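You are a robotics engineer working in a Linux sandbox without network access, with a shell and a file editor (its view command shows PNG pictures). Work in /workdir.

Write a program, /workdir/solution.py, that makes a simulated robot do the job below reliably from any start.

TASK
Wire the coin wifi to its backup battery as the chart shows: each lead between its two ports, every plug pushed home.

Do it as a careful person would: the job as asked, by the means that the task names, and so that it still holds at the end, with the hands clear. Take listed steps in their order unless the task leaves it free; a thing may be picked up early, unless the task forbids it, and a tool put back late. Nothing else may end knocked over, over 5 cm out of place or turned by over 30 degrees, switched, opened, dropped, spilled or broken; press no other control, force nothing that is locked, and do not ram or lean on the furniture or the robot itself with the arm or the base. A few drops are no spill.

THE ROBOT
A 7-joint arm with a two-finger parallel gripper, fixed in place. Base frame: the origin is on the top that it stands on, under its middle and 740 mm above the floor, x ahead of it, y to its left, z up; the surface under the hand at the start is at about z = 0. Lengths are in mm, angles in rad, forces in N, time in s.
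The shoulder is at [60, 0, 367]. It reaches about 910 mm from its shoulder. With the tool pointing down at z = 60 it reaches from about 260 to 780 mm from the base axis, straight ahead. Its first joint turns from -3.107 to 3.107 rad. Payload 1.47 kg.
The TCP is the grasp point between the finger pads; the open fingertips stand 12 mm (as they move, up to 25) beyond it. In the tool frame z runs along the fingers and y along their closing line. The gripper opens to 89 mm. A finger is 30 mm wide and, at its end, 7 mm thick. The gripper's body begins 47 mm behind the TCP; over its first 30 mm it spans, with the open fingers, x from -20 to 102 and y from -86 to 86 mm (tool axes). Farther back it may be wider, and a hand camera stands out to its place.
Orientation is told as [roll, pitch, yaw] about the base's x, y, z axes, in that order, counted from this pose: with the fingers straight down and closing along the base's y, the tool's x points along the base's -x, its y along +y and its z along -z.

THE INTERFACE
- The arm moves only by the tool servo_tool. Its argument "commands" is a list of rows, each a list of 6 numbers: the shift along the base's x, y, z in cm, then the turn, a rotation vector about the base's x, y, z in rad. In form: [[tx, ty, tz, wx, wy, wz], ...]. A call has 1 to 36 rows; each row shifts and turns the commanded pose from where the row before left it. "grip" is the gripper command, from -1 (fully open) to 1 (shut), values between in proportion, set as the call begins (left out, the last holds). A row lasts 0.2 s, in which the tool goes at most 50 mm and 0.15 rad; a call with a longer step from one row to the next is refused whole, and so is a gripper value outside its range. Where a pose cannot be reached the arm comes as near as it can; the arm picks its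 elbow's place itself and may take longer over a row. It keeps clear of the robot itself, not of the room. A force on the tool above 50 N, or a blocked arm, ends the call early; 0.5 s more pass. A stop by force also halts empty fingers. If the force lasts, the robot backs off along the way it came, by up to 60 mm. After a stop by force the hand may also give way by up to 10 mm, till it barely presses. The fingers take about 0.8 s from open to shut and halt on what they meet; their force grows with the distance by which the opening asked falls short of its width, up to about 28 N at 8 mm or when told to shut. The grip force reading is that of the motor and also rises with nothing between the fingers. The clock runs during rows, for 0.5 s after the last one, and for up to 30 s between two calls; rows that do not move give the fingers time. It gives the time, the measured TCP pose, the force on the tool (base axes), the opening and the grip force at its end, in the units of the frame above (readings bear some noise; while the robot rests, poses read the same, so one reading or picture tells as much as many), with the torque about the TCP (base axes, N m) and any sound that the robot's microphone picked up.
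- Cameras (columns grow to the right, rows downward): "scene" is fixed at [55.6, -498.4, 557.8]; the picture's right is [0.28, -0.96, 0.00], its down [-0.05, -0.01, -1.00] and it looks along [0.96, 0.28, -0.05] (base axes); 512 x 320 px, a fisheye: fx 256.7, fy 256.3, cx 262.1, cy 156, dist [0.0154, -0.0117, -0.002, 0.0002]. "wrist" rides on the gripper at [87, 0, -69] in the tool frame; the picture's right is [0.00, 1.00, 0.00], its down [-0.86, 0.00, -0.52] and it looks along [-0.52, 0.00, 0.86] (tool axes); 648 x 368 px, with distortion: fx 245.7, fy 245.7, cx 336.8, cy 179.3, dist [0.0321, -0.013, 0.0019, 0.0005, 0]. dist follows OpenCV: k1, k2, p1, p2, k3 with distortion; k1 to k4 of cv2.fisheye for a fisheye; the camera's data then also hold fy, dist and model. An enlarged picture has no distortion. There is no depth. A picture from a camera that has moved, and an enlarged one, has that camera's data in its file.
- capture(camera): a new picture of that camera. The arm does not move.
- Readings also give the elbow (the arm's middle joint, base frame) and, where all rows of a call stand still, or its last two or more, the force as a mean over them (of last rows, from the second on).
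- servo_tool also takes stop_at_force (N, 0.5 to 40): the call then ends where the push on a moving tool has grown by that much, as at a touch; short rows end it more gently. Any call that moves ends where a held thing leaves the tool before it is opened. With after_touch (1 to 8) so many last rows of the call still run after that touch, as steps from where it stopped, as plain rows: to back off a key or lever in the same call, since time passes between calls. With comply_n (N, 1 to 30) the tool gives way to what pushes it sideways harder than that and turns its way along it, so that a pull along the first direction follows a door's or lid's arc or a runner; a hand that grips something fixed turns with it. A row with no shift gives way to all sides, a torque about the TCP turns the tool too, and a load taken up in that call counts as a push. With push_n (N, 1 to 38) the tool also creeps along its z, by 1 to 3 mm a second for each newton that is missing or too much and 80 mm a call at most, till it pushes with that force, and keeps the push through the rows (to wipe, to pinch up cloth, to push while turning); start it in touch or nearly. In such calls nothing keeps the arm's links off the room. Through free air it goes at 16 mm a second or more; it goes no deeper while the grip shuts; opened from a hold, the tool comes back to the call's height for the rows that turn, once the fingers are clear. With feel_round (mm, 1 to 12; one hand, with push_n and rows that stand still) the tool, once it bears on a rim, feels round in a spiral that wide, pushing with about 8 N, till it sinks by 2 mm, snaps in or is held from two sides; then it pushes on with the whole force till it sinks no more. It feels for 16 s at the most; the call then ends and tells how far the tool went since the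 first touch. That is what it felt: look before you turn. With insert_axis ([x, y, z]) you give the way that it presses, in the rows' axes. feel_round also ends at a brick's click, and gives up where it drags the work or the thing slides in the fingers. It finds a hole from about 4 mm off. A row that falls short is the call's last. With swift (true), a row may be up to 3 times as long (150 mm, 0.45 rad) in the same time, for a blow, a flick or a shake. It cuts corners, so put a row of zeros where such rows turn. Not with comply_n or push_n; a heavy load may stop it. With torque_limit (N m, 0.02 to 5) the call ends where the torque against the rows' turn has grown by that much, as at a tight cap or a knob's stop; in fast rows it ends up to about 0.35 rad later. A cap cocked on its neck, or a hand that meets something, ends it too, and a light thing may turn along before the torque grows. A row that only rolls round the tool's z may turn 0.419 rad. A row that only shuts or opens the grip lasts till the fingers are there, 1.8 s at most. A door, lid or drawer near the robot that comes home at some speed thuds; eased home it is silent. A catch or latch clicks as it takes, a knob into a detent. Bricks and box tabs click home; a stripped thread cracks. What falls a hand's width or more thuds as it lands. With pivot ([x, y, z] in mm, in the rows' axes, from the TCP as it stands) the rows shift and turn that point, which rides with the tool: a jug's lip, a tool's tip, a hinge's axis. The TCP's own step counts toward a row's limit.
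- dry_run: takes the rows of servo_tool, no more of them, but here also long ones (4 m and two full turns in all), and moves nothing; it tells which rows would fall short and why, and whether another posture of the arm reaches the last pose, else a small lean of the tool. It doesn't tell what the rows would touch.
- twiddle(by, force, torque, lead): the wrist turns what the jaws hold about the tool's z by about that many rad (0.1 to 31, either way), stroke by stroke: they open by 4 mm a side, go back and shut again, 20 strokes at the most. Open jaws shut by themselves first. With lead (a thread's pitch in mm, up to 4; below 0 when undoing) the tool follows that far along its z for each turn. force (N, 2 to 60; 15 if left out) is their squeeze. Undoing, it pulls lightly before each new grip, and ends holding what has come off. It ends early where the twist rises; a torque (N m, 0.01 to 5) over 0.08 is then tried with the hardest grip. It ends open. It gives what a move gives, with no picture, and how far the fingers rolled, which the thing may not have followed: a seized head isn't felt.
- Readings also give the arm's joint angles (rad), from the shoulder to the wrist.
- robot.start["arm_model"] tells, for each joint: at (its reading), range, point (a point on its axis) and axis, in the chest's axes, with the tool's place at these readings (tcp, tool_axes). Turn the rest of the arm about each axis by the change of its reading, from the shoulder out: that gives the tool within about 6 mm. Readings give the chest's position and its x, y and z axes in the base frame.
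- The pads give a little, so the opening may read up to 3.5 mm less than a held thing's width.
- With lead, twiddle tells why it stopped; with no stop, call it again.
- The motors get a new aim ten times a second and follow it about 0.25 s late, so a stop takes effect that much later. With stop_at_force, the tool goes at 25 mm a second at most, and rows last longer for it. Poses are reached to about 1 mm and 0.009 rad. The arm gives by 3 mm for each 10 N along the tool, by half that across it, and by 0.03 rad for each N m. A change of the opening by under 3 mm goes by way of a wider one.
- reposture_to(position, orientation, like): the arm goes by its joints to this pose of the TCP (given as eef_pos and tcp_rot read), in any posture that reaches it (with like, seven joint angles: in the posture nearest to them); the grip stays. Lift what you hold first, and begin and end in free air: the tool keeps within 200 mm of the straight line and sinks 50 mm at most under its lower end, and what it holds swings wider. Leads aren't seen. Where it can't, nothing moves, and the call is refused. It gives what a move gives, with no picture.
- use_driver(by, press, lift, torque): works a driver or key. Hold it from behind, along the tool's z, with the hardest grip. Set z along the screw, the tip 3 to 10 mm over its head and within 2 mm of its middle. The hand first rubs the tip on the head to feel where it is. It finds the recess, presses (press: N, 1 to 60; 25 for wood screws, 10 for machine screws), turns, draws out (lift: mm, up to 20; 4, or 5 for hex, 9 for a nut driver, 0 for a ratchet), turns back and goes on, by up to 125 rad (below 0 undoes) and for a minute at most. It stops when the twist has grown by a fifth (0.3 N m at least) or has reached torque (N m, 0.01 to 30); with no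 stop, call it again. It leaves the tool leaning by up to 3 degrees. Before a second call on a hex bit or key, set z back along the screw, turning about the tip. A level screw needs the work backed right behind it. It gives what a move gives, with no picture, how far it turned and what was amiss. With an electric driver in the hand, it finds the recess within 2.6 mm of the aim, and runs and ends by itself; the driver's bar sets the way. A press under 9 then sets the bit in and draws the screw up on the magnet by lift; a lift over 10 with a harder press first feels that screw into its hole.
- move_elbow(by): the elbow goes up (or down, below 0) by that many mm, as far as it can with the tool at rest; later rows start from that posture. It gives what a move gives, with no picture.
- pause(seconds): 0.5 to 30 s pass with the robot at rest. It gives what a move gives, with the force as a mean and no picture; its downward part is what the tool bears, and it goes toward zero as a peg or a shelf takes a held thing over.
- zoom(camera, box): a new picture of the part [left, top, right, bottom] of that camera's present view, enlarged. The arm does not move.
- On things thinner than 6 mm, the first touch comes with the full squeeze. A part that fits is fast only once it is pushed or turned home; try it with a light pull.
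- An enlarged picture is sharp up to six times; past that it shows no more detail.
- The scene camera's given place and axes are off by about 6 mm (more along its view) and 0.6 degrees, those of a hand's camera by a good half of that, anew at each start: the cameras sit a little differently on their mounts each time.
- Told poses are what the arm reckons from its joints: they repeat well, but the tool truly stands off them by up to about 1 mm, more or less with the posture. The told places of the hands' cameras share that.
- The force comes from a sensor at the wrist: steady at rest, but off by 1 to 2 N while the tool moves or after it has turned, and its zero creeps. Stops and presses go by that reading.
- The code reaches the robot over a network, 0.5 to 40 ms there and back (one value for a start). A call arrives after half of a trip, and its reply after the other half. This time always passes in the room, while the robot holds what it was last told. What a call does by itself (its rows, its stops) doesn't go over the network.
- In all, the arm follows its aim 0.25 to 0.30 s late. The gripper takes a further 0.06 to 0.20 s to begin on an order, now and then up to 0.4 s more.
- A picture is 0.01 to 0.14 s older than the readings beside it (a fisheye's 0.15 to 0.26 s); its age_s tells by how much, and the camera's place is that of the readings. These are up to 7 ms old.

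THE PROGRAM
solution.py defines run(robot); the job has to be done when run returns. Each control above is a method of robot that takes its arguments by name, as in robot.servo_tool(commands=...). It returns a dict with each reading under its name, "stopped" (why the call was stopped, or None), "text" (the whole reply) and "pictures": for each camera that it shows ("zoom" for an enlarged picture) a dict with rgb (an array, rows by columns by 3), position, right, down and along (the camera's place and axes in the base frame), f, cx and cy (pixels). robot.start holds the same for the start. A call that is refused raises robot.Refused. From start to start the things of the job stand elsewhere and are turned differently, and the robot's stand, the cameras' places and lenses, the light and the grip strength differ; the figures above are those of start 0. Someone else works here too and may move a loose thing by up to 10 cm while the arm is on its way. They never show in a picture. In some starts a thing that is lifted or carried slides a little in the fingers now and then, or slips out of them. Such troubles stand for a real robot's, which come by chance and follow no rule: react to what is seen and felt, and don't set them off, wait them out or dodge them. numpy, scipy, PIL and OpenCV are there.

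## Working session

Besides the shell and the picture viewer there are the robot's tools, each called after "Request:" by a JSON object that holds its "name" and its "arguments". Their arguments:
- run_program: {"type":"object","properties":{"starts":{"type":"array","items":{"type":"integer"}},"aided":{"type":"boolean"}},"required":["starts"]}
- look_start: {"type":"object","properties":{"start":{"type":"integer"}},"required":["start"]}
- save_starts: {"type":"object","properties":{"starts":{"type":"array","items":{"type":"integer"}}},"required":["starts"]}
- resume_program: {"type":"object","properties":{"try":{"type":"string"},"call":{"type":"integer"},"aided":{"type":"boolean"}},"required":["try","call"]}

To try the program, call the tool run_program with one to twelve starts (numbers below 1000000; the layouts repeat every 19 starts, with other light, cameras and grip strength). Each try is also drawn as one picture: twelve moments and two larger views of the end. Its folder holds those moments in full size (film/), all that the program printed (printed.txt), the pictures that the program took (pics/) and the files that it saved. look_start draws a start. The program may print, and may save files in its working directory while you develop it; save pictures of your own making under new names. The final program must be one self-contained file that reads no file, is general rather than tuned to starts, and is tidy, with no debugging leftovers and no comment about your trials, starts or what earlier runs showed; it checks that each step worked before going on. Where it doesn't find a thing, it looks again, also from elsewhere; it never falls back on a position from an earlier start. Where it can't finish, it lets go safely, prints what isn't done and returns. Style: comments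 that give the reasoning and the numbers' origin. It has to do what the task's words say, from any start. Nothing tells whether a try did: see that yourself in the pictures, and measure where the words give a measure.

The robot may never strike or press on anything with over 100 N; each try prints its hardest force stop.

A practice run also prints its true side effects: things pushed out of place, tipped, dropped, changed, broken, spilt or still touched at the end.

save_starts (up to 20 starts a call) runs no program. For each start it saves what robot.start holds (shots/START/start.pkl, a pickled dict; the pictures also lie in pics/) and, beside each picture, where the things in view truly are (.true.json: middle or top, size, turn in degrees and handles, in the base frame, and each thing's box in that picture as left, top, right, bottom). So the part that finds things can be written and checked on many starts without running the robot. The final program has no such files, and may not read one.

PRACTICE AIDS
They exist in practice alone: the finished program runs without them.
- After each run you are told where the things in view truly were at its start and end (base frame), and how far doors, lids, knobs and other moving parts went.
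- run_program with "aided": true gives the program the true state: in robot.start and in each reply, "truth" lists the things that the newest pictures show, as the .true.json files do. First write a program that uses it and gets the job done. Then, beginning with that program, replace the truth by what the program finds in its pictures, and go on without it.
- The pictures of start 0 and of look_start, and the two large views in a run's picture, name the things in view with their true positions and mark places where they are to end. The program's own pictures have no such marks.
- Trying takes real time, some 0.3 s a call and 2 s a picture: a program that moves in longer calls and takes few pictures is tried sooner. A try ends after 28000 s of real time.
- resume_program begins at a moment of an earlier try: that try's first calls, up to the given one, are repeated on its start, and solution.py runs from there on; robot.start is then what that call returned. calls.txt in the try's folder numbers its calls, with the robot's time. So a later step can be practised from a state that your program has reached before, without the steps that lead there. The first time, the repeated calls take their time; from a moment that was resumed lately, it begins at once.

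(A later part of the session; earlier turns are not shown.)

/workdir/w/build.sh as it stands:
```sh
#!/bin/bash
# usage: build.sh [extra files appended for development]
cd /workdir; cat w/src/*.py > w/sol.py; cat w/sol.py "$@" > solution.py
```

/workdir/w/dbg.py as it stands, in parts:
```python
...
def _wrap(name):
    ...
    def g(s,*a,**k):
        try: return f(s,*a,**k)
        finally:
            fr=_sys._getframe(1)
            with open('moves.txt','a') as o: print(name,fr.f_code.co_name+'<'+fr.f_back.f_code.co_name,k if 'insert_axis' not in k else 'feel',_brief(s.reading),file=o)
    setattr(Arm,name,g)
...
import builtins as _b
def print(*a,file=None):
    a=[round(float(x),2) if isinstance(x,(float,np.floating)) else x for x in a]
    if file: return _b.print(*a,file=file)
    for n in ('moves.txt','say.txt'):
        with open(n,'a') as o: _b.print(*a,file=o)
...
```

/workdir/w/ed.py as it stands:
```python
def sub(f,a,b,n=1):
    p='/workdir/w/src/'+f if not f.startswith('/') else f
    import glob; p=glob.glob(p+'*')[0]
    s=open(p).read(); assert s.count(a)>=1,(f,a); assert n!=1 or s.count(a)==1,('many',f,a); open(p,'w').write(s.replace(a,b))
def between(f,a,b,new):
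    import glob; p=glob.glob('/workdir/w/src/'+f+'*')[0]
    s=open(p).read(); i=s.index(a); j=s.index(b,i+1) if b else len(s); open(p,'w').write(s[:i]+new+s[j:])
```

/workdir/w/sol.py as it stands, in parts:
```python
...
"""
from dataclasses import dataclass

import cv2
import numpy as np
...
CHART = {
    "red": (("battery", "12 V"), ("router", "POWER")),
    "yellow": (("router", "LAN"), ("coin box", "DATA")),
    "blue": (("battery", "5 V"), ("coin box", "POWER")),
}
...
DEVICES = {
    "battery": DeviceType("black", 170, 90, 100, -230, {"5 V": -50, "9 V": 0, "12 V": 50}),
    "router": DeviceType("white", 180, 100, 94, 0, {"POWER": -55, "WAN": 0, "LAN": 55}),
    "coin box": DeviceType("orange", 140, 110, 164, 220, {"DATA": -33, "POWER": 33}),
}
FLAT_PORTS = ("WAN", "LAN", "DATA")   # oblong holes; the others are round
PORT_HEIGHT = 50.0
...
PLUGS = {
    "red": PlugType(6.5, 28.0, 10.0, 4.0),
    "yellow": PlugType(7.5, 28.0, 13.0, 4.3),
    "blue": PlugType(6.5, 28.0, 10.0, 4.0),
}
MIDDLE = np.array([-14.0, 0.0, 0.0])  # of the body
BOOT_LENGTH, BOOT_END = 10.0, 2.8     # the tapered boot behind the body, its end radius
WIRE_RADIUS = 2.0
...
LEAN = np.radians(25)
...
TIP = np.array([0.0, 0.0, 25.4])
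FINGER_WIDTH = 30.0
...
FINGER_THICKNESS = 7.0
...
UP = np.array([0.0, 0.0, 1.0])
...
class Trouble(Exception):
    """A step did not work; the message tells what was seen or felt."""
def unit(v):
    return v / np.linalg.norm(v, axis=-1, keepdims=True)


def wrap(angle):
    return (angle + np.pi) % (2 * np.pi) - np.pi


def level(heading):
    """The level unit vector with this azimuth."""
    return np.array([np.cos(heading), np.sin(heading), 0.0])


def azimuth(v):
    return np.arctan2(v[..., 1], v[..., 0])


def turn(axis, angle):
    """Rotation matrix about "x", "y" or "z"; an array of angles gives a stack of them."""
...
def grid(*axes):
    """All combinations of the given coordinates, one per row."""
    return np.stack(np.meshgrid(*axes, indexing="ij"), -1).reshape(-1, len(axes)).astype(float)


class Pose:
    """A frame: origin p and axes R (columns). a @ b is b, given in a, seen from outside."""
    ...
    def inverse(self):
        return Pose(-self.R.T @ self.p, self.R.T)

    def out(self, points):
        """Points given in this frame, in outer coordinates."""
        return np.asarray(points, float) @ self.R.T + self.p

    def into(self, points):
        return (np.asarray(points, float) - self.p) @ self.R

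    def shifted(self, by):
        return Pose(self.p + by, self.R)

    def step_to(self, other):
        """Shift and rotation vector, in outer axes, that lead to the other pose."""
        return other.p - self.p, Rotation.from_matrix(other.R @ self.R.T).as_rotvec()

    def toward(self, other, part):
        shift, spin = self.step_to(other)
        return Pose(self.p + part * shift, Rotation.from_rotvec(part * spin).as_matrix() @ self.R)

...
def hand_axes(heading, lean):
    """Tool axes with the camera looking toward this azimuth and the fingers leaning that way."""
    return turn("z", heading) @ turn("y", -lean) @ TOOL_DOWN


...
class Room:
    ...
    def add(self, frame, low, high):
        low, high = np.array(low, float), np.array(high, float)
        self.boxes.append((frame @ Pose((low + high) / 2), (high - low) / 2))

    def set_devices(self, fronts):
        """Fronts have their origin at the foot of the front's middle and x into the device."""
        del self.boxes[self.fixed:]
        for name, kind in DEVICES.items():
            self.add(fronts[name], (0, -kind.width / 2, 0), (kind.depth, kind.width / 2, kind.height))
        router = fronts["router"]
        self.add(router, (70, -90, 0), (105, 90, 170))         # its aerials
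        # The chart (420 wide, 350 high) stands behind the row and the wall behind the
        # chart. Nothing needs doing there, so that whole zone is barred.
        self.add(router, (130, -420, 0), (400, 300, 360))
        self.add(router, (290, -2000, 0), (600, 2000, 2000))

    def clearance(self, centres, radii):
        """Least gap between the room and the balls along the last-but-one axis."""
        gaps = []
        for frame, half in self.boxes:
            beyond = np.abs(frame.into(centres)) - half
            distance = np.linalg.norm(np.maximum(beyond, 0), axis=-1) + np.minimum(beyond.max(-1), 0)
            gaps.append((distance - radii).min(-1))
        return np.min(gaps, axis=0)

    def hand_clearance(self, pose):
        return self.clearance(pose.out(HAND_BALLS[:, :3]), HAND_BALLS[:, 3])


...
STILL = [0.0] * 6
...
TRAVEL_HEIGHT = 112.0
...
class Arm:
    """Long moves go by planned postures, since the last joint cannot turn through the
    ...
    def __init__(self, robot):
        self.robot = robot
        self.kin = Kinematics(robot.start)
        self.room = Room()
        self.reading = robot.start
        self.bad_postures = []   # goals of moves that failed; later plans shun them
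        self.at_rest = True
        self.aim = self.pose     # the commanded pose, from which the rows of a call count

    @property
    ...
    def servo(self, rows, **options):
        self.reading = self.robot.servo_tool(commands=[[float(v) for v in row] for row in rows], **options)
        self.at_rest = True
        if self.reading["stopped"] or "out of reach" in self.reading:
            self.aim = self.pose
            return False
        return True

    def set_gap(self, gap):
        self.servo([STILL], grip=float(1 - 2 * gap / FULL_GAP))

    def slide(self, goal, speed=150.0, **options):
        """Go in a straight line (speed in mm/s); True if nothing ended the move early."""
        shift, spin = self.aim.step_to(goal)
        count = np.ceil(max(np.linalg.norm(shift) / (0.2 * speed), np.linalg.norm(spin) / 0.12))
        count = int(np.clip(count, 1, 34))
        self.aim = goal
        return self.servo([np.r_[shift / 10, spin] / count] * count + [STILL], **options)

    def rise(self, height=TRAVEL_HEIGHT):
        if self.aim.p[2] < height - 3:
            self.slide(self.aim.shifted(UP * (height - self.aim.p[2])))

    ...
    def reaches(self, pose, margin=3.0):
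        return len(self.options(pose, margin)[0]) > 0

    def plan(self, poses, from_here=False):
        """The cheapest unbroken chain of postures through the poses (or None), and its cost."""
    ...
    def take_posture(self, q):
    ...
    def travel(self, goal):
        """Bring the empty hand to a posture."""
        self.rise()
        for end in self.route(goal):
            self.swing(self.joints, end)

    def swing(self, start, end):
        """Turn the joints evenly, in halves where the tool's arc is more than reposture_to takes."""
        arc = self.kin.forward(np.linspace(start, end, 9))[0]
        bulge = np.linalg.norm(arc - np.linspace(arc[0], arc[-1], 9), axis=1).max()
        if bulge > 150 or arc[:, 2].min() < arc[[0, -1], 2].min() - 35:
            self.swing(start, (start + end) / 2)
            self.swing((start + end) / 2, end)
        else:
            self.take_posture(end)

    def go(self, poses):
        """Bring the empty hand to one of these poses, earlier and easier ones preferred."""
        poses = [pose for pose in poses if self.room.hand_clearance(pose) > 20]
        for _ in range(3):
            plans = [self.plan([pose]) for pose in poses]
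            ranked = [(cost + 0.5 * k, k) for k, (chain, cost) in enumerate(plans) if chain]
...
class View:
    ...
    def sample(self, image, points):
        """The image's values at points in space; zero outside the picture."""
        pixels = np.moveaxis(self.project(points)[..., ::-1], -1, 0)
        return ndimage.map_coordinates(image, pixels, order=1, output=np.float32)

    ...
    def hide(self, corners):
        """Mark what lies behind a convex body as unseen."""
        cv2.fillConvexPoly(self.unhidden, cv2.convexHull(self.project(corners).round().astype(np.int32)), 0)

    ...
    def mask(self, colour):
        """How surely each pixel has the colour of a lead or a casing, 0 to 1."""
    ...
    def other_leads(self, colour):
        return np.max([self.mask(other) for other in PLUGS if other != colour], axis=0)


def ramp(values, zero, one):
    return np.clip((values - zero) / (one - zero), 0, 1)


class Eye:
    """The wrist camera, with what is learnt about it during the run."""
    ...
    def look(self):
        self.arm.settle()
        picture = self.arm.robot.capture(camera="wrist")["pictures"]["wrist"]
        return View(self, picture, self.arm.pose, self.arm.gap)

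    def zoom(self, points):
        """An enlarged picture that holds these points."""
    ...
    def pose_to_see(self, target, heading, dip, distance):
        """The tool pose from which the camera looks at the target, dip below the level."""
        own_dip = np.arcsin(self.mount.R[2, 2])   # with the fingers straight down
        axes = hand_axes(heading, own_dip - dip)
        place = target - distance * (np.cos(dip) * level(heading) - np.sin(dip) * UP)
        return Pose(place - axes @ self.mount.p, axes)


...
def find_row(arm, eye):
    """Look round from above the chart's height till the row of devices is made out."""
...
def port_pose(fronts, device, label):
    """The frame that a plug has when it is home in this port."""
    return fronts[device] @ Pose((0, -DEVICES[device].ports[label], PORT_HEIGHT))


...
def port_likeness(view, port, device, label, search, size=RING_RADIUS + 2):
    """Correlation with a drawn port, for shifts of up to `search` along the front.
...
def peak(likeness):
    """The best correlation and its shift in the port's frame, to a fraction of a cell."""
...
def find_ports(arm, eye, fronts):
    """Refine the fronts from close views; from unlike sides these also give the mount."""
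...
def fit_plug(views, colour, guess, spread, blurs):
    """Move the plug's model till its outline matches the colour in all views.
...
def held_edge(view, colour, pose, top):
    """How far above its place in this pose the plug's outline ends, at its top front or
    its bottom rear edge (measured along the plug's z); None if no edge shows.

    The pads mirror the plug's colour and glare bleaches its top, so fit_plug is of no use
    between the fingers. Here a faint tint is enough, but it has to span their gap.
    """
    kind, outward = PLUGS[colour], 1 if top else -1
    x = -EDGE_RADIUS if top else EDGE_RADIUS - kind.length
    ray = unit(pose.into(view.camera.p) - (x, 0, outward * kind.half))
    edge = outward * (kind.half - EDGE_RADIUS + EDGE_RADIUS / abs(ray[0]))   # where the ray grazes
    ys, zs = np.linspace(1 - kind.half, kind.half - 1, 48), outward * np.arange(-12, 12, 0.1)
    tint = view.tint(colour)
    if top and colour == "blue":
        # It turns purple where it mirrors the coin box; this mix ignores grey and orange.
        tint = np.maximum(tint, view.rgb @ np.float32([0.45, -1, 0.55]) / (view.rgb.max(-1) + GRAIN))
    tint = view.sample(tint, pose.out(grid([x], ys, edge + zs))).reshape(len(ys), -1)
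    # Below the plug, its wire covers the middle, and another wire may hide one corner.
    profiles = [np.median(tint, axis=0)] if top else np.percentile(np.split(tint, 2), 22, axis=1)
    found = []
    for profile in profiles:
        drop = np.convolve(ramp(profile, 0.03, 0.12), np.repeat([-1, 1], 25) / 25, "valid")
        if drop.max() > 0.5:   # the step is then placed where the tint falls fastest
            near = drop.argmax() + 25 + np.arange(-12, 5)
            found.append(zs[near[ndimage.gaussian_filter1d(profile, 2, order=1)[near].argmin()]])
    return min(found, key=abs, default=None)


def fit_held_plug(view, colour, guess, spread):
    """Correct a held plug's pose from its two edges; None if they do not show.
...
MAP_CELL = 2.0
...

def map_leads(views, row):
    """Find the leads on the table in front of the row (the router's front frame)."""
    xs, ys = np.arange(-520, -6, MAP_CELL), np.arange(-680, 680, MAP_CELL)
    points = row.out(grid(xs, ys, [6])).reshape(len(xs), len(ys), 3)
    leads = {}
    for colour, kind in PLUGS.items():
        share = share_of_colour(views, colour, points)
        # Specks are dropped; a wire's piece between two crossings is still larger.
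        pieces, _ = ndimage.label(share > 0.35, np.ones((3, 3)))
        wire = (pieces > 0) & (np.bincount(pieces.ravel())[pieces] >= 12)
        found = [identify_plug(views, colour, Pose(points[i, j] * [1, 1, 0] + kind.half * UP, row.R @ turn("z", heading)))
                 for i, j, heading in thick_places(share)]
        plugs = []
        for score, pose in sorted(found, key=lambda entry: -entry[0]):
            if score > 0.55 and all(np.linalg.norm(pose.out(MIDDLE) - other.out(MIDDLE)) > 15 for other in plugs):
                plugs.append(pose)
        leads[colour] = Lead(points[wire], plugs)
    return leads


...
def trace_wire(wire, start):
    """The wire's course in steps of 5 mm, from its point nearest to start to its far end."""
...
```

```bash
cd /workdir/w; python3 - <<'E'
from ed import *
sub('g_plug','drop.max() > 0.5:','drop.max() > 0.3:')
sub('c_arm','''        self.at_rest = True
        if self.reading''','''        self.at_rest = True
        self.sounds += str(self.reading.get("heard") or "")
        if self.reading''')
sub('c_arm','''        self.at_rest = True
        self.aim''','''        self.at_rest = True
        self.sounds = ""
        self.aim''')
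sub('c_arm','''        else:
            self.take_posture(end)
''','''            return
        try:
            self.take_posture(end)
        except Trouble:
            self.take_posture(start)   # away from whatever was in the way
            raise
''')
between('h_map','def map_leads','    leads = {}','''def map_leads(views, row):
    """Find the leads on the table before and beside the row (the router's front frame)."""
    xs, ys = np.arange(-480, 110, MAP_CELL), np.arange(-640, 640, MAP_CELL)
    points = row.out(grid(xs, ys, [6])).reshape(len(xs), len(ys), 3)
''')
sub('b_kin','''    def clearance(self''','''    def corners(self):
        """The corners of each box that stands on the table."""
        return [frame.out(grid([-1, 1], [-1, 1], [-1, 1]) * half) for frame, half in self.boxes[1:]]

    def clearance(self''') if 0 else None
sub('b_kin','''    def set_devices(self, fronts):
        """Fronts have their origin at the foot of the front's middle and x into the device."""
        del self.boxes[self.fixed:]
''','''    def set_devices(self, fronts, plugs=()):
        """Fronts have their origin at the foot of the front's middle and x into the device."""
        del self.boxes[self.fixed:]
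''')
sub('b_kin','''(600, 2000, 2000))
''','''(600, 2000, 2000))
        for plug in plugs:   # seated plugs, with the stiff first piece of their wire
            self.add(plug, (-50, -8, -8), (0, 8, 8))
''')
open('src/i_job.py','w').write('''# ------------------------------------------------------------------ gripping

OPEN_GAP = 26.0       # 5 mm or more on each side of a plug, yet narrow among the wires
CARRY_HEIGHT = 80.0   # of a carried plug; seated plugs and their wires reach up to 58
STAND_OFF = 50.0      # from here the camera sees the port over the held plug
# Centred here, the leaning fingers end 3 mm short of the plug's front and let it go home.
GRIP_SPOT = Pose((-16.5, 0, 0))


def tip_corners(gap):
    outer = gap / 2 + FINGER_THICKNESS
    return TIP + grid([-FINGER_WIDTH / 2, FINGER_WIDTH / 2], [-outer, outer], [0])


@dataclass(frozen=True)
class Grip:
    """A way to set the fingers astride a lead. The default is the one for plugging in."""
    lean: float = LEAN
    roll: float = 0.0    # about the lead; it tilts the hand away from a device beside it
    flip: bool = False   # the camera on the pin's side

    def at(self, spot, depth, floor=1.0):
        """The tool pose at a spot (x along the lead). The fingertips go at most depth
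        below the spot and stay floor above the table."""
        rolled = spot.R @ turn("x", self.roll)
        axes = rolled @ hand_axes(np.pi * self.flip, self.lean)
        pose = Pose(spot.p - axes @ TIP, axes)
        to_depth = depth - FINGER_WIDTH / 2 * abs(np.sin(self.lean))
        to_floor = (pose.out(tip_corners(OPEN_GAP))[:, 2].min() - floor) / rolled[2, 2]
        return pose.shifted(-rolled[:, 2] * min(to_depth, to_floor))


def other_grips(rolls):
    """Grips that do for moving a lead over the table, the firmest first (rolls in degrees)."""
    return [Grip(np.radians(lean), np.radians(roll), flip)
            for roll in rolls for lean in (0, 20, -20, 40) for flip in (False, True)]


def above(grip, height):
    """The pose from which the fingers come down on a grip without moving across the lead."""
    closing = grip.R[:, 1]
    return grip.shifted(height * unit(UP - closing * closing[2]))


def way_down(grip):
    near = above(grip, 28)
    return [near.shifted(UP * max(TRAVEL_HEIGHT - near.p[2], 20)), near, grip]


def lying_flat(pose, height):
    return Pose(pose.p * [1, 1, 0] + height * UP, turn("z", pose.heading))


def steps_between(start, end):
    """Poses after start up to end, near enough to each other for Arm.plan."""
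    shift, spin = start.step_to(end)
    count = int(np.ceil(max(np.linalg.norm(shift) / 80, np.linalg.norm(spin) / 0.42, 2)))
    return [start.toward(end, k / count) for k in range(1, count + 1)]


# ---------------------------------------------------------- one end of a lead

class Connection:
    """Brings one plug of a lead into one port."""

    def __init__(self, job, colour, device, label):
        self.job, self.arm, self.eye = job, job.arm, job.eye
        self.colour, self.kind = colour, PLUGS[colour]
        self.device, self.label = device, label
        self.home = False
        self.setbacks = 0
        self.held = None   # the held plug's pose in the tool frame

    def __str__(self):
        return f"{self.colour} lead to {self.device} {self.label}"

    @property
    def port(self):
        return port_pose(self.job.fronts, self.device, self.label)

    @property
    def partner(self):
        return next(c for c in self.job.connections if c.colour == self.colour and c is not self)

    # -- looking

    def zoom_on(self, plug, margin):
        return self.eye.zoom(plug.out(grid([-40 - margin, 13 + margin], [-8 - margin, 8 + margin], [-8, 8])))

    def look_at_plug(self, rough):
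        """Measure a loose plug from above; returns its pose and the view."""
        rough = lying_flat(rough, self.kind.half)
        if not self.arm.go([self.eye.pose_to_see(rough.p, rough.heading + np.radians(angle), np.radians(dip), distance)
                            for dip, distance in ((68, 215), (55, 300)) for angle in (0, 40, -40, 90, -90, 180)]):
            raise Trouble("there is no place to see the plug from")
        view = self.zoom_on(rough, 24)
        plug, agreement = fit_plug([view], self.colour, rough, (10, 10, 1, 0.05, 0.05, 0.3), (4, 1.5, 0.5))
        print("top", agreement, rough.into(plug.p))
        if agreement < 0.6:
            raise Trouble("the plug is not where it was seen")
        return plug, view

    def look_at_port(self):
        """The pose of the plug that sticks in the port, or None."""
        front = self.job.fronts[self.device]
        if not self.arm.go([self.eye.pose_to_see(front.out((10, 0, PORT_HEIGHT)), front.heading + np.radians(angle),
                                                 np.radians(60), 290) for angle in (0, 20, -20, 40, -40)]):
            raise Trouble("there is no place to see the port from")
        plug, agreement = fit_plug([self.zoom_on(self.port, 16)], self.colour, self.port,
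                                   (8, 1, 0.1, 0.02, 0.02, 0.1), (4, 1.5, 0.4))
        print("in port", self, agreement, self.port.into(plug.p))
        return plug if agreement > 0.6 else None

    def other_wire_within(self, view, points):
        return np.count_nonzero(view.sample(view.other_leads(self.colour), points) > 0.7) > 5

    # -- planning

    def grip_pose(self, plug, grip=Grip(), floor=1.0):
        return grip.at(plug @ GRIP_SPOT, self.kind.half - 1, floor)

    def plan_to_port(self, lead_in, start, held):
        """Postures through the lead-in poses (from here, if none) that carry a held plug
        on from start to before the port, bowing out from the row where need be."""
        port = self.port
        way = steps_between(start, port @ Pose((-STAND_OFF - 10, 0, CARRY_HEIGHT - PORT_HEIGHT)))
        for bulge in (0, 50, 100):
            bowed = [plug.shifted(-port.ahead * bulge * np.sin(np.pi * k / len(way))) for k, plug in enumerate(way, 1)]
            chain, _ = self.arm.plan(lead_in + [plug @ held.inverse() for plug in bowed + [port]], not lead_in)
            if chain:
                return chain[:-1]
        return None

    def plan_from_table(self, plug):
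        grip = self.grip_pose(plug)
        lifted, held = lying_flat(plug, CARRY_HEIGHT), grip.inverse() @ plug
        if not self.arm.reaches(grip):
            return None
        return self.plan_to_port(way_down(grip) + [lifted @ held.inverse()], lifted, held)

    def better_places(self, plug, leads, turns):
        """A few poses near the plug's, best first, from which it can be taken to its port."""
        row, plug = self.job.row, lying_flat(plug, self.kind.half)
        others = np.vstack([lead.wire for colour, lead in leads.items() if colour != self.colour])
        rated = []
        for distance, heading, spin in grid([50, 85, 120, 170], np.radians(np.arange(0, 360, 30)), np.radians(turns)):
            place = plug.shifted(distance * level(heading)) @ Pose(R=turn("z", spin))
            ahead, aside, _ = row.into(place.out(MIDDLE))
            crowd = cdist(place.out(grid([-40, -20, 0], [0], [0])), others).min(initial=np.inf)
            cost = (distance / 100 + abs(spin) + 3 * ramp(crowd, 35, 10) + 4 * ramp(-ahead, 130, 50)
                    + 9 * ramp(-ahead, 280, 380) + 9 * ramp(abs(aside), 380, 520)      # the table's edges
                    + 4 * ramp(self.arm.room.hand_clearance(self.grip_pose(place)), 30, 0))
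            if self.partner.home:   # the lead must not be pulled taut
                now, then = np.linalg.norm([plug.p, place.p] - self.partner.port.out((-60, 0, 0)), axis=1)
                cost += 0.2 * max(then - max(now, 220), 0)
            rated.append((cost, place))
        rated.sort(key=lambda entry: entry[0])
        return list(islice((place for _, place in rated[:40] if self.plan_from_table(place)), 3))

    # -- handling

    def take(self, plug, top_view, chain, grip=Grip()):
        """Close the fingers on a loose plug. The chain begins with the way down to it."""
        arm, half = self.arm, self.kind.half
        arm.travel(chain[0])
        arm.take_posture(chain[1])
        # The second view gives the height, and shows if the plug has been moved meanwhile.
        plug, agreement = fit_plug([top_view, self.zoom_on(plug, 14)], self.colour, plug,
                                   (4, 4, 3, 0.12, 0.12, 0.15), (1.5, 0.4))
        print("both", agreement, plug.p, np.degrees(Rotation.from_matrix(plug.R).as_euler("xyz")))
        if agreement < 0.7:
            raise Trouble("two looks at the plug disagree")
        if plug.out(MIDDLE)[2] < half + 1.5 and plug.R[2, 2] > np.cos(0.1):
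            plug = lying_flat(plug, half)
        else:   # it rests on a wire; the pads will take out its roll
            plug = Pose(plug.p, turn("z", plug.heading) @ turn("y", -np.arcsin(plug.ahead[2])))
        # Fingers that stay above a wire beside the plug do not pinch it.
        swept = lying_flat(plug, WIRE_RADIUS).out(grid(np.arange(-33, -16), np.arange(-21, 22), [0]))
        crowded = self.other_wire_within(top_view, swept)
        self.close_on(plug @ Pose(R=turn("x", grip.roll)),
                      self.grip_pose(plug, grip, 2 * WIRE_RADIUS + 0.7 if crowded and not grip.roll else 1.0))
        print("closed", crowded, arm.gap)

    def close_on(self, plug, pose):
        arm = self.arm
        arm.slide(above(pose, 18))
        arm.slide(pose, speed=25, stop_at_force=6)
        if np.linalg.norm(arm.pose.p - pose.p) > 4.5:
            raise Trouble("the fingers met something on their way down")
        arm.set_gap(0)
        self.held = arm.pose.inverse() @ plug
        self.held.p[1] = 0   # the pads centre it
        if abs(arm.gap - 2 * self.kind.half) > 1.0:
            self.held = None
            raise Trouble(f"the fingers closed to {arm.gap} mm, which is not the plug's width")

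    def check_held(self):
        if self.arm.gap < 2 * self.kind.half - 3:
            self.held = None
            raise Trouble("the plug slipped out of the fingers")

    def measure_held(self, spread, also=()):
        """Update the held pose from an enlarged view, which also holds the given points."""
        self.check_held()
        guess = self.arm.pose @ self.held
        view = self.eye.zoom(np.vstack([guess.out(grid([-40, 0], [-14, 14], [-16, 16])), *also]))
        plug = fit_held_plug(view, self.colour, guess, spread)
        if plug is None:
            raise Trouble("the plug does not show between the fingers")
        print("held", guess.into(plug.p), np.degrees(Pose().step_to(guess.inverse() @ plug)[1][1]))
        self.held = view.tool.inverse() @ plug
        reach = self.held.into(tip_corners(0))[:, 0].max()
        if not -10 < reach < -0.3 or self.arm.room.hand_clearance(self.port @ self.held.inverse()) < 1:
            raise Trouble("the plug sits badly in the fingers")
        return view

    def follow(self, chain):
        for posture in chain:
            self.arm.take_posture(posture)
            self.check_held()

    def release(self):
        self.held = None
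        self.arm.set_gap(OPEN_GAP)
        self.arm.slide(self.arm.aim @ Pose((0, 0, -35)))

    def put_down(self):
        """Lay the held plug on the table, clear of the fronts, and let go."""
        arm, row = self.arm, self.job.row
        plug = arm.aim @ self.held
        if plug.p[2] > 25:
            arm.slide(arm.aim.shifted(-row.ahead * max(row.into(plug.p)[0] + 70, 0)), stop_at_force=8)
            plug = arm.aim @ self.held
            arm.slide(arm.aim.shifted(UP * (self.kind.half - plug.p[2])), stop_at_force=4)
        self.release()

    # -- plugging in

    def carry(self):
        arm = self.arm
        plug = arm.aim @ self.held
        # Drawing back first sheds a wire that lies on the pin.
        arm.slide(arm.aim.shifted(6 * UP - 15 * plug.ahead), speed=60)
        arm.slide(lying_flat(plug, CARRY_HEIGHT) @ self.held.inverse(), speed=100)
        for _ in range(3):
            self.check_held()
            chain = self.plan_to_port([], arm.aim @ self.held, self.held)
            if not chain:
                break
            try:
                return self.follow(chain)
            except Trouble as trouble:
                print(f"Trying another way: {trouble}")
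        raise Trouble("there is no way from here to the port")

    def standing_out(self):
        return -self.port.into(self.arm.pose.out(self.held.p))[0]

    def push_home(self):
        """Push the plug past the port's detent; True if it is latched."""
        arm, ahead = self.arm, self.port.ahead
        if "snap" not in arm.sounds:
            # The detent takes 6 to 20 N, under which the arm gives by some 10 mm.
            arm.slide(arm.aim.shifted(ahead * (self.standing_out() + 16)), speed=6, stop_at_force=22)
        print("push", self.port.into(arm.pose.out(self.held.p)), arm.sounds)
        if "snap" in arm.sounds:
            return True
        return self.standing_out() < 2.5 and not arm.slide(arm.aim.shifted(-9 * ahead), speed=5, stop_at_force=5)

    def insert(self):
        arm, pin = self.arm, self.kind.pin
        for _ in range(3):
            port = self.port
            for _ in range(2):   # look again if the plug turns out to have slid
                before = self.held
                arm.slide(port @ Pose((-STAND_OFF, 0, 0)) @ before.inverse())
                view = self.measure_held((1.0, 2.0, 0.1), port.out(grid([0], [0], [-12, 12])))
                if np.linalg.norm(self.held.p - before.p) < 1.5:
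                    break
            # Seen in the same picture as the plug, the hole shares its errors.
            score, shift = peak(port_likeness(view, port, self.device, self.label, 4, 8 if self.label in FLAT_PORTS else 6))
            print("port", score, shift)
            if score > 0.7:
                port = port @ Pose(shift)
            arm.sounds = ""
            arm.slide(port @ Pose((-pin - 7, 0, 0)) @ self.held.inverse())
            arm.slide(port @ Pose((3, 0, 0)) @ self.held.inverse(), speed=6, stop_at_force=4)
            touch = self.standing_out()
            print("touch", port.into(arm.pose.out(self.held.p)), arm.sounds)
            if touch > pin - 2:   # the pin bears on the rim; in the hole it goes 4 mm deeper
                arm.servo([STILL] * 3, push_n=8, feel_round=4, insert_axis=port.ahead.tolist())
                print("felt", port.into(arm.pose.out(self.held.p)), arm.sounds)
                arm.aim = arm.pose
                arm.slide(Pose(arm.pose.out(self.held.p), port.R) @ self.held.inverse())
            if (self.standing_out() < pin - 2 or "snap" in arm.sounds) and self.push_home():
                return self.finish()
            arm.slide(arm.aim.shifted(-20 * port.ahead), speed=20, stop_at_force=8)
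            self.check_held()
        raise Trouble("the plug does not go in")

    def finish(self):
        self.release()
        self.home = True

    def push_again(self, plug):
        """Take hold of a plug that sticks in the port, and push it home."""
        pose = self.grip_pose(plug)
        chain, _ = self.arm.plan(way_down(pose))
        if not chain:
            raise Trouble("the hand cannot get at the plug in the port")
        self.arm.travel(chain[0])
        self.close_on(plug, pose)
        self.arm.sounds = ""
        if not self.push_home():
            raise Trouble("the plug does not latch")
        self.finish()

    # -- freeing a plug

    def move_by_plug(self, plug, top_view, leads):
        """Lay the plug down at a better place, with whatever grip gets at it."""
        arm, places = self.arm, self.better_places(plug, leads, (0, 35, -35, 70, -70))
        for grip in other_grips((0, 10, -10, 17, -17, 24, -24)):
            pose = self.grip_pose(plug, grip)
            held = pose.inverse() @ plug @ Pose(R=turn("x", grip.roll))
            for place in places if arm.reaches(pose) else ():
                way = steps_between(above(pose, 20), place.shifted(20 * UP) @ held.inverse())
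                chain, _ = arm.plan(way_down(pose) + way)
                if chain:
                    print("move by plug", grip, self.job.row.into(plug.p), self.job.row.into(place.p))
                    self.take(plug, top_view, chain, grip)
                    arm.slide(above(arm.aim, 20), speed=60)
                    self.follow(chain[3:])
                    arm.slide(place @ self.held.inverse(), stop_at_force=4)
                    self.release()
                    return True
        return False

    def move_by_wire(self, plug, leads):
        """Pull the plug to a better place by its wire, gripped as near to it as possible."""
        arm, places = self.arm, self.better_places(plug, leads, (0,))
        course = trace_wire(leads[self.colour].wire, plug.out((-self.kind.length - BOOT_LENGTH, 0, 0)))
        others = np.vstack([lead.wire for colour, lead in leads.items() if colour != self.colour])
        for k in range(4, min(len(course) - 20, 44), 3):
            spot = Pose(course[k] * [1, 1, 0] + WIRE_RADIUS * UP, turn("z", azimuth(course[k - 2] - course[k + 2])))
            if cdist([spot.p], others).min(initial=np.inf) < 22:
                continue
            for grip in other_grips((0,)):
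                pose = grip.at(spot, WIRE_RADIUS, 0)
                for place in places if arm.reaches(pose) else ():
                    shift = (place.p - plug.p) * [1, 1, 0]
                    chain, _ = arm.plan(way_down(pose) + steps_between(pose, pose.shifted(shift)))
                    if chain:
                        print("move by wire", k, grip, self.job.row.into(plug.p), self.job.row.into(place.p))
                        self.pull_wire(spot, grip, chain, shift)
                        return True
        return False

    def pull_wire(self, spot, grip, chain, shift):
        arm = self.arm
        arm.travel(chain[0])
        # Seen along its length, the wire's place across does not depend on its height.
        around = grid(np.arange(-14, 15), np.arange(-18, 19), [0])
        view = self.eye.zoom(spot.out(1.5 * around))
        on_wire = around[view.sample(view.mask(self.colour), spot.out(around)) > 0.5]
        if len(on_wire) < 40:
            raise Trouble("the wire is not where it was seen")
        slope, aside = np.polyfit(on_wire[:, 0], on_wire[:, 1], 1)
        pose = grip.at(spot @ Pose((0, aside, 0), turn("z", np.clip(slope, -0.2, 0.2))), WIRE_RADIUS, 0)
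        arm.slide(above(pose, 14))
        arm.slide(above(pose, -2), speed=12, stop_at_force=3)   # down to the table
        arm.slide(above(arm.aim, 0.5))
        arm.set_gap(0)
        print("wire", aside, slope, arm.gap, arm.pose.p[2] - pose.p[2])
        arm.slide(above(arm.aim, 20), speed=60)
        arm.slide(arm.aim.shifted(shift), stop_at_force=5)   # a latched plug stands over 12 N
        arm.slide(above(arm.aim, -15))
        print("towed", arm.gap)
        self.release()

    # -- the whole step

    def advance(self, rough, leads):
        """Plug in the loose plug seen at this pose, or else make that possible."""
        plug, view = self.look_at_plug(rough)
        top = plug.out(grid(np.arange(-self.kind.length, 0), np.arange(-5, 6), [self.kind.half]))
        covered = self.other_wire_within(view, top)
        chain = self.plan_from_table(plug)
        print("covered", covered, "chain", bool(chain), self.job.row.into(plug.p), np.degrees(wrap(plug.heading - self.job.row.heading)))
        if covered and self.move_by_wire(plug, leads):
            return
        if chain:
            self.take(plug, view, chain)
            self.measure_held((3.0, 0.7, 0.03))   # it still lies as it did, if it has not been pushed along
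            self.carry()
            self.insert()
        elif not (self.move_by_plug(plug, view, leads) or self.move_by_wire(plug, leads)):
            raise Trouble("the hand can get neither at the plug nor at its wire")


# ------------------------------------------------------------- the whole job

class Job:
    def __init__(self, robot):
        self.arm = Arm(robot)
        self.eye = Eye(self.arm)
        self.fronts = {}
        self.connections = [Connection(self, colour, *end) for colour, ends in CHART.items() for end in ends]

    @property
    def row(self):
        return self.fronts["router"]

    def survey(self):
        self.fronts = find_row(self.arm, self.eye)
        self.arm.set_gap(OPEN_GAP)
        find_ports(self.arm, self.eye, self.fronts)

    def look_over_table(self, colour):
        """Map the leads, from more places while a loose plug of this colour is missing."""
        loose = sum(c.colour == colour and not c.home for c in self.connections)
        views, leads = [], None
        # The fingers hide what is beyond the point looked at: ahead, aside, degrees turned.
        for stations in (((20, 170, 0), (20, -220, 0)), ((-60, 330, 55), (-60, -380, -55)), ((-170, 0, 0),)):
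            for ahead, aside, turned in stations:
                if self.arm.go([self.eye.pose_to_see(self.row.out((ahead, aside, 0)), self.row.heading + np.radians(turned + angle),
                                                     np.radians(dip), 430)
                                for angle in (0, 25, -25, 50, -50) for dip in (64, 54)]):
                    views.append(self.eye.look())
                    self.hide_devices(views[-1])
            if views:
                leads = map_leads(views, self.row)
                if len(leads[colour].plugs) >= loose:
                    break
        if leads is None:
            raise Trouble("there is no place to see the table from")
        return leads

    def hide_devices(self, view):
        """Keep the print on the casings, and the seated plugs, out of the map."""
        for name, kind in DEVICES.items():
            view.hide(self.fronts[name].out(grid([0, kind.depth], [-kind.width / 2, kind.width / 2], [15, kind.height])))
        for connection in self.connections:
            if connection.home:
                view.hide(connection.port.out(grid([-32, 0], [-10, 10], [-10, 10])))

    def work_on(self, connection):
        leads = self.look_over_table(connection.colour)
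        lead, partner = leads[connection.colour], connection.partner
        side = unit(connection.port.p - partner.port.p)
        plugs = lead.plugs[:1 if partner.home else 2]
        print("==", connection, len(lead.plugs))
        if len(plugs) == 1 and not partner.home and (plugs[0].p - lead.wire.mean(0)) @ side < 0:
            connection = partner   # the only plug in sight is the other end's
        if plugs:
            plug = max(plugs, key=lambda plug: plug.p @ side)
            # After three setbacks running, a different lie of the lead is the best hope.
            if connection.setbacks % 4 < 3 or not connection.move_by_wire(plug, leads):
                connection.advance(plug, leads)
            return
        stuck = connection.look_at_port()
        if stuck:
            connection.push_again(stuck)
            return
        if len(lead.wire) < 100:
            raise Trouble("the lead is not in sight")
        # The plug is hidden, presumably just beyond the end of what shows of its wire.
        course = trace_wire(lead.wire, partner.port.p)
        onward = unit(course[-1] - course[-min(6, len(course))])
        if not connection.move_by_wire(Pose(course[-1] + 40 * onward, turn("z", azimuth(onward))), leads):
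            raise Trouble("the plug is hidden and its wire out of reach")

    def inspect(self, connection):
        plug = connection.look_at_port()
        if plug is None:
            connection.home = False
        elif connection.port.into(plug.p)[0] < -2.5:
            connection.home = False
            self.update_room()
            connection.push_again(plug)

    def update_room(self):
        self.arm.room.set_devices(self.fronts, [c.port for c in self.connections if c.home])

    def attempt(self, step, connection):
        """Run a step; if it goes wrong, leave the hand empty and free."""
        self.update_room()
        try:
            step(connection)
        except (Trouble, self.arm.robot.Refused) as trouble:
            print(f"{connection}: {trouble}")
            if connection.held:
                connection.put_down()
            elif abs(self.arm.gap - OPEN_GAP) > 3:
                connection.release()
        if not connection.home:
            connection.setbacks += 1

    def wire_up(self):
        for _ in range(20):
            left = [c for c in self.connections if not c.home]
            if left:
                # Three goes at one connection, then it is the others' turn.
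                self.attempt(self.work_on, min(left, key=lambda c: c.setbacks // 3))
                continue
            for connection in sorted(self.connections, key=lambda c: self.row.into(c.port.p)[1]):
                self.attempt(self.inspect, connection)
            if all(c.home for c in self.connections):
                return


def run(robot):
    job = Job(robot)
    try:
        job.survey()
        job.wire_up()
    except (Trouble, robot.Refused) as trouble:
        print(f"Stopped: {trouble}")
    job.arm.rise(200)
    left = [str(c) for c in job.connections if not c.home]
    print("Not done: " + "; ".join(left) if left else "All six plugs are home.")
''')
sub('a_head','from dataclasses import dataclass\n','from dataclasses import dataclass\nfrom itertools import islice\n')
sub('i_job','''            if connection.held:
                connection.put_down()
            elif''','''            holder = next((c for c in self.connections if c.held), None)
            if holder:
                holder.put_down()
            elif''')
E
sed -i 's/^def print(\*a,file=None):/def print(*a,file=None):\n    if not file and str(a[0]).startswith(("All six","Not done","Stopped")): _b.print(*a)/' dbg.py
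python3 - <<'E'
s=open('/workdir/w/dbg.py').read()
s=s.replace("k if 'insert_axis' not in k else 'feel',","(k if 'insert_axis' not in k else 'feel') if name=='servo' else a[0],")
open('/workdir/w/dbg.py','w').write(s)
E
./build.sh w/dbg.py; python3 -m pyflakes sol.py
```

```text
python3.13: No module named pyflakes
```

Request:
{"name": "run_program", "arguments": {"starts": [0,2,4,13,7,9], "aided": true}}

```text
start 0: the program ran to its end; ended at 400 s after 298 calls; force stops 0; side effects: none; picture: runs/010_start0/film.png
truly, at the start (base frame, mm): red lead middle [374.0, 11.0, 5.0]; red plug middle [228.0, 143.0, 7.0], turned 40.0 degrees; red plug middle [498.0, -135.0, 7.0], turned 25.0 degrees; yellow lead middle [547.0, -99.0, 3.0]; yellow plug middle [396.0, 23.0, 8.0], turned 51.0 degrees; yellow plug middle [697.0, -221.0, 8.0], turned 51.0 degrees; blue lead middle [477.0, -118.0, 2.0]; blue plug middle [229.0, 85.0, 7.0], turned 49.0 degrees; blue plug middle [726.0, -323.0, 7.0], turned 51.0 degrees
truly, at the end (base frame, mm): red lead middle [314.0, 74.0, 24.0]; red plug middle [350.0, 181.0, 50.0], turned -45.0 degrees; red plug middle [439.0, 92.0, 50.0], turned 135.0 degrees; yellow lead middle [490.0, -96.0, 25.0]; yellow plug middle [518.0, 16.0, 50.0], turned -45.0 degrees; yellow plug middle [611.0, -78.0, 50.0], turned 135.0 degrees; blue lead middle [390.0, -8.0, 26.0]; blue plug middle [280.0, 251.0, 50.0], turned -45.0 degrees; blue plug middle [657.0, -126.0, 51.0], turned 135.0 degrees; wiring chart middle [556.0, 294.0, 175.0], turned -45.0 degrees
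All six plugs are home.

start 2: the program ran to its end; ended at 367 s after 267 calls; force stops 0; side effects: none; picture: runs/010_start2/film.png
truly, at the start (base frame, mm): red lead middle [482.0, 17.0, 3.0]; red plug middle [349.0, 168.0, 7.0], turned 41.0 degrees; red plug middle [615.0, -135.0, 7.0], turned 41.0 degrees; yellow lead middle [651.0, -214.0, 3.0]; yellow plug middle [507.0, -85.0, 8.0], turned 48.0 degrees; yellow plug middle [795.0, -343.0, 8.0], turned 48.0 degrees; blue lead middle [452.0, -194.0, 2.0]; blue plug middle [228.0, 35.0, 7.0], turned 44.0 degrees; blue plug middle [678.0, -424.0, 7.0], turned 44.0 degrees
truly, at the end (base frame, mm): red lead middle [385.0, 2.0, 25.0]; red plug middle [421.0, 110.0, 50.0], turned -45.0 degrees; red plug middle [509.0, 20.0, 50.0], turned 135.0 degrees; yellow lead middle [561.0, -167.0, 24.0]; yellow plug middle [589.0, -55.0, 50.0], turned -45.0 degrees; yellow plug middle [682.0, -148.0, 50.0], turned 135.0 degrees; blue lead middle [459.0, -80.0, 25.0]; blue plug middle [351.0, 181.0, 50.0], turned -45.0 degrees; blue plug middle [726.0, -197.0, 50.0], turned 135.0 degrees; wiring chart middle [710.0, 147.0, 175.0], turned -49.0 degrees
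All six plugs are home.

start 4: the program ran to its end; ended at 396 s after 295 calls; force stops 0; side effects: none; picture: runs/010_start4/film.png
truly, at the start (base frame, mm): red lead middle [499.0, -46.0, 4.0]; red plug middle [387.0, 122.0, 7.0], turned 36.0 degrees; red plug middle [588.0, -226.0, 7.0], turned 20.0 degrees; yellow lead middle [553.0, -153.0, 3.0]; yellow plug middle [406.0, -27.0, 8.0], turned 49.0 degrees; yellow plug middle [699.0, -278.0, 8.0], turned 44.0 degrees; blue lead middle [433.0, -145.0, 2.0]; blue plug middle [260.0, 124.0, 7.0], turned 35.0 degrees; blue plug middle [629.0, -403.0, 7.0], turned 35.0 degrees; wiring chart middle [792.0, 100.0, 175.0], turned -46.0 degrees
truly, at the end (base frame, mm): red lead middle [385.0, 1.0, 26.0]; red plug middle [421.0, 110.0, 50.0], turned -45.0 degrees; red plug middle [510.0, 22.0, 50.0], turned 135.0 degrees; yellow lead middle [561.0, -166.0, 25.0]; yellow plug middle [589.0, -55.0, 50.0], turned -45.0 degrees; yellow plug middle [682.0, -148.0, 50.0], turned 135.0 degrees; blue lead middle [459.0, -80.0, 21.0]; blue plug middle [351.0, 181.0, 50.0], turned -45.0 degrees; wiring chart middle [792.0, 100.0, 175.0], turned -46.0 degrees
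All six plugs are home.

start 13: the program ran to its end; ended at 516 s after 377 calls; force stops 0; side effects: none; picture: runs/010_start13/film.png
truly, at the start (base frame, mm): red lead middle [388.0, -76.0, 3.0]; red plug middle [261.0, 81.0, 7.0], turned 39.0 degrees; red plug middle [516.0, -232.0, 7.0], turned 39.0 degrees; yellow lead middle [485.0, -262.0, 3.0]; yellow plug middle [336.0, -138.0, 8.0], turned 50.0 degrees; yellow plug middle [634.0, -386.0, 8.0], turned 50.0 degrees; blue lead middle [440.0, -255.0, 4.0]; blue plug middle [201.0, -11.0, 7.0], turned 54.0 degrees; blue plug middle [719.0, -394.0, 7.0], turned 54.0 degrees
truly, at the end (base frame, mm): red lead middle [398.0, -130.0, 30.0]; red plug middle [386.0, 2.0, 50.0], turned -42.0 degrees; red plug middle [474.0, -84.0, 50.0], turned 77.0 degrees; yellow lead middle [515.0, -239.0, 30.0]; yellow plug middle [553.0, -161.0, 50.0], turned -45.0 degrees; yellow plug middle [647.0, -254.0, 50.0], turned 135.0 degrees; blue lead middle [436.0, -195.0, 18.0]; blue plug middle [315.0, 74.0, 50.0], turned -44.0 degrees; blue plug middle [691.0, -303.0, 51.0], turned 134.0 degrees; wiring chart middle [661.0, 97.0, 175.0], turned -50.0 degrees
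All six plugs are home.

start 7: the program ran to its end; ended at 607 s after 471 calls; force stops 0; side effects: none; picture: runs/010_start7/film.png
truly, at the start (base frame, mm): red lead middle [154.0, -451.0, 4.0]; red plug middle [167.0, -249.0, 7.0], turned -2.0 degrees; red plug middle [142.0, -652.0, 7.0], turned -2.0 degrees; yellow lead middle [155.0, -577.0, 4.0]; yellow plug middle [194.0, -399.0, 8.0], turned -28.0 degrees; yellow plug middle [145.0, -764.0, 8.0], turned -11.0 degrees; blue lead middle [205.0, -370.0, 2.0]; blue plug middle [166.0, -51.0, 7.0], turned 7.0 degrees; blue plug middle [245.0, -690.0, 7.0], turned 7.0 degrees
truly, at the end (base frame, mm): red lead middle [187.0, -350.0, 32.0]; red plug middle [276.0, -270.0, 50.0], turned -90.0 degrees; red plug middle [276.0, -395.0, 50.0], turned 90.0 degrees; yellow lead middle [178.0, -570.0, 25.0]; yellow plug middle [278.0, -505.0, 50.0], turned -90.0 degrees; yellow plug middle [277.0, -637.0, 50.0], turned 90.0 degrees; blue lead middle [187.0, -426.0, 22.0]; blue plug middle [276.0, -170.0, 50.0], turned -90.0 degrees; blue plug middle [276.0, -703.0, 50.0], turned 90.0 degrees; wiring chart middle [557.0, -384.0, 175.0], turned -81.0 degrees
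All six plugs are home.

start 9: the program ran to its end; ended at 782 s after 536 calls; force stops 0; side effects: none; picture: runs/010_start9/film.png
truly, at the start (base frame, mm): red lead middle [352.0, -21.0, 3.0]; red plug middle [199.0, 111.0, 7.0], turned 49.0 degrees; red plug middle [504.0, -153.0, 7.0], turned 49.0 degrees; yellow lead middle [498.0, -111.0, 3.0]; yellow plug middle [376.0, 39.0, 8.0], turned 39.0 degrees; yellow plug middle [621.0, -260.0, 8.0], turned 39.0 degrees; blue lead middle [528.0, -62.0, 2.0]; blue plug middle [325.0, 187.0, 7.0], turned 39.0 degrees; blue plug middle [730.0, -312.0, 7.0], turned 39.0 degrees
truly, at the end (base frame, mm): red lead middle [314.0, 70.0, 26.0]; red plug middle [350.0, 179.0, 50.0], turned -44.0 degrees; red plug middle [439.0, 92.0, 50.0], turned 135.0 degrees; yellow lead middle [488.0, -93.0, 26.0]; yellow plug middle [518.0, 16.0, 50.0], turned -45.0 degrees; yellow plug middle [611.0, -78.0, 50.0], turned 135.0 degrees; blue lead middle [396.0, 18.0, 24.0]; blue plug middle [280.0, 251.0, 50.0], turned -45.0 degrees; blue plug middle [656.0, -125.0, 49.0], turned 134.0 degrees; wiring chart middle [551.0, 289.0, 175.0], turned -41.0 degrees
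All six plugs are home.
```

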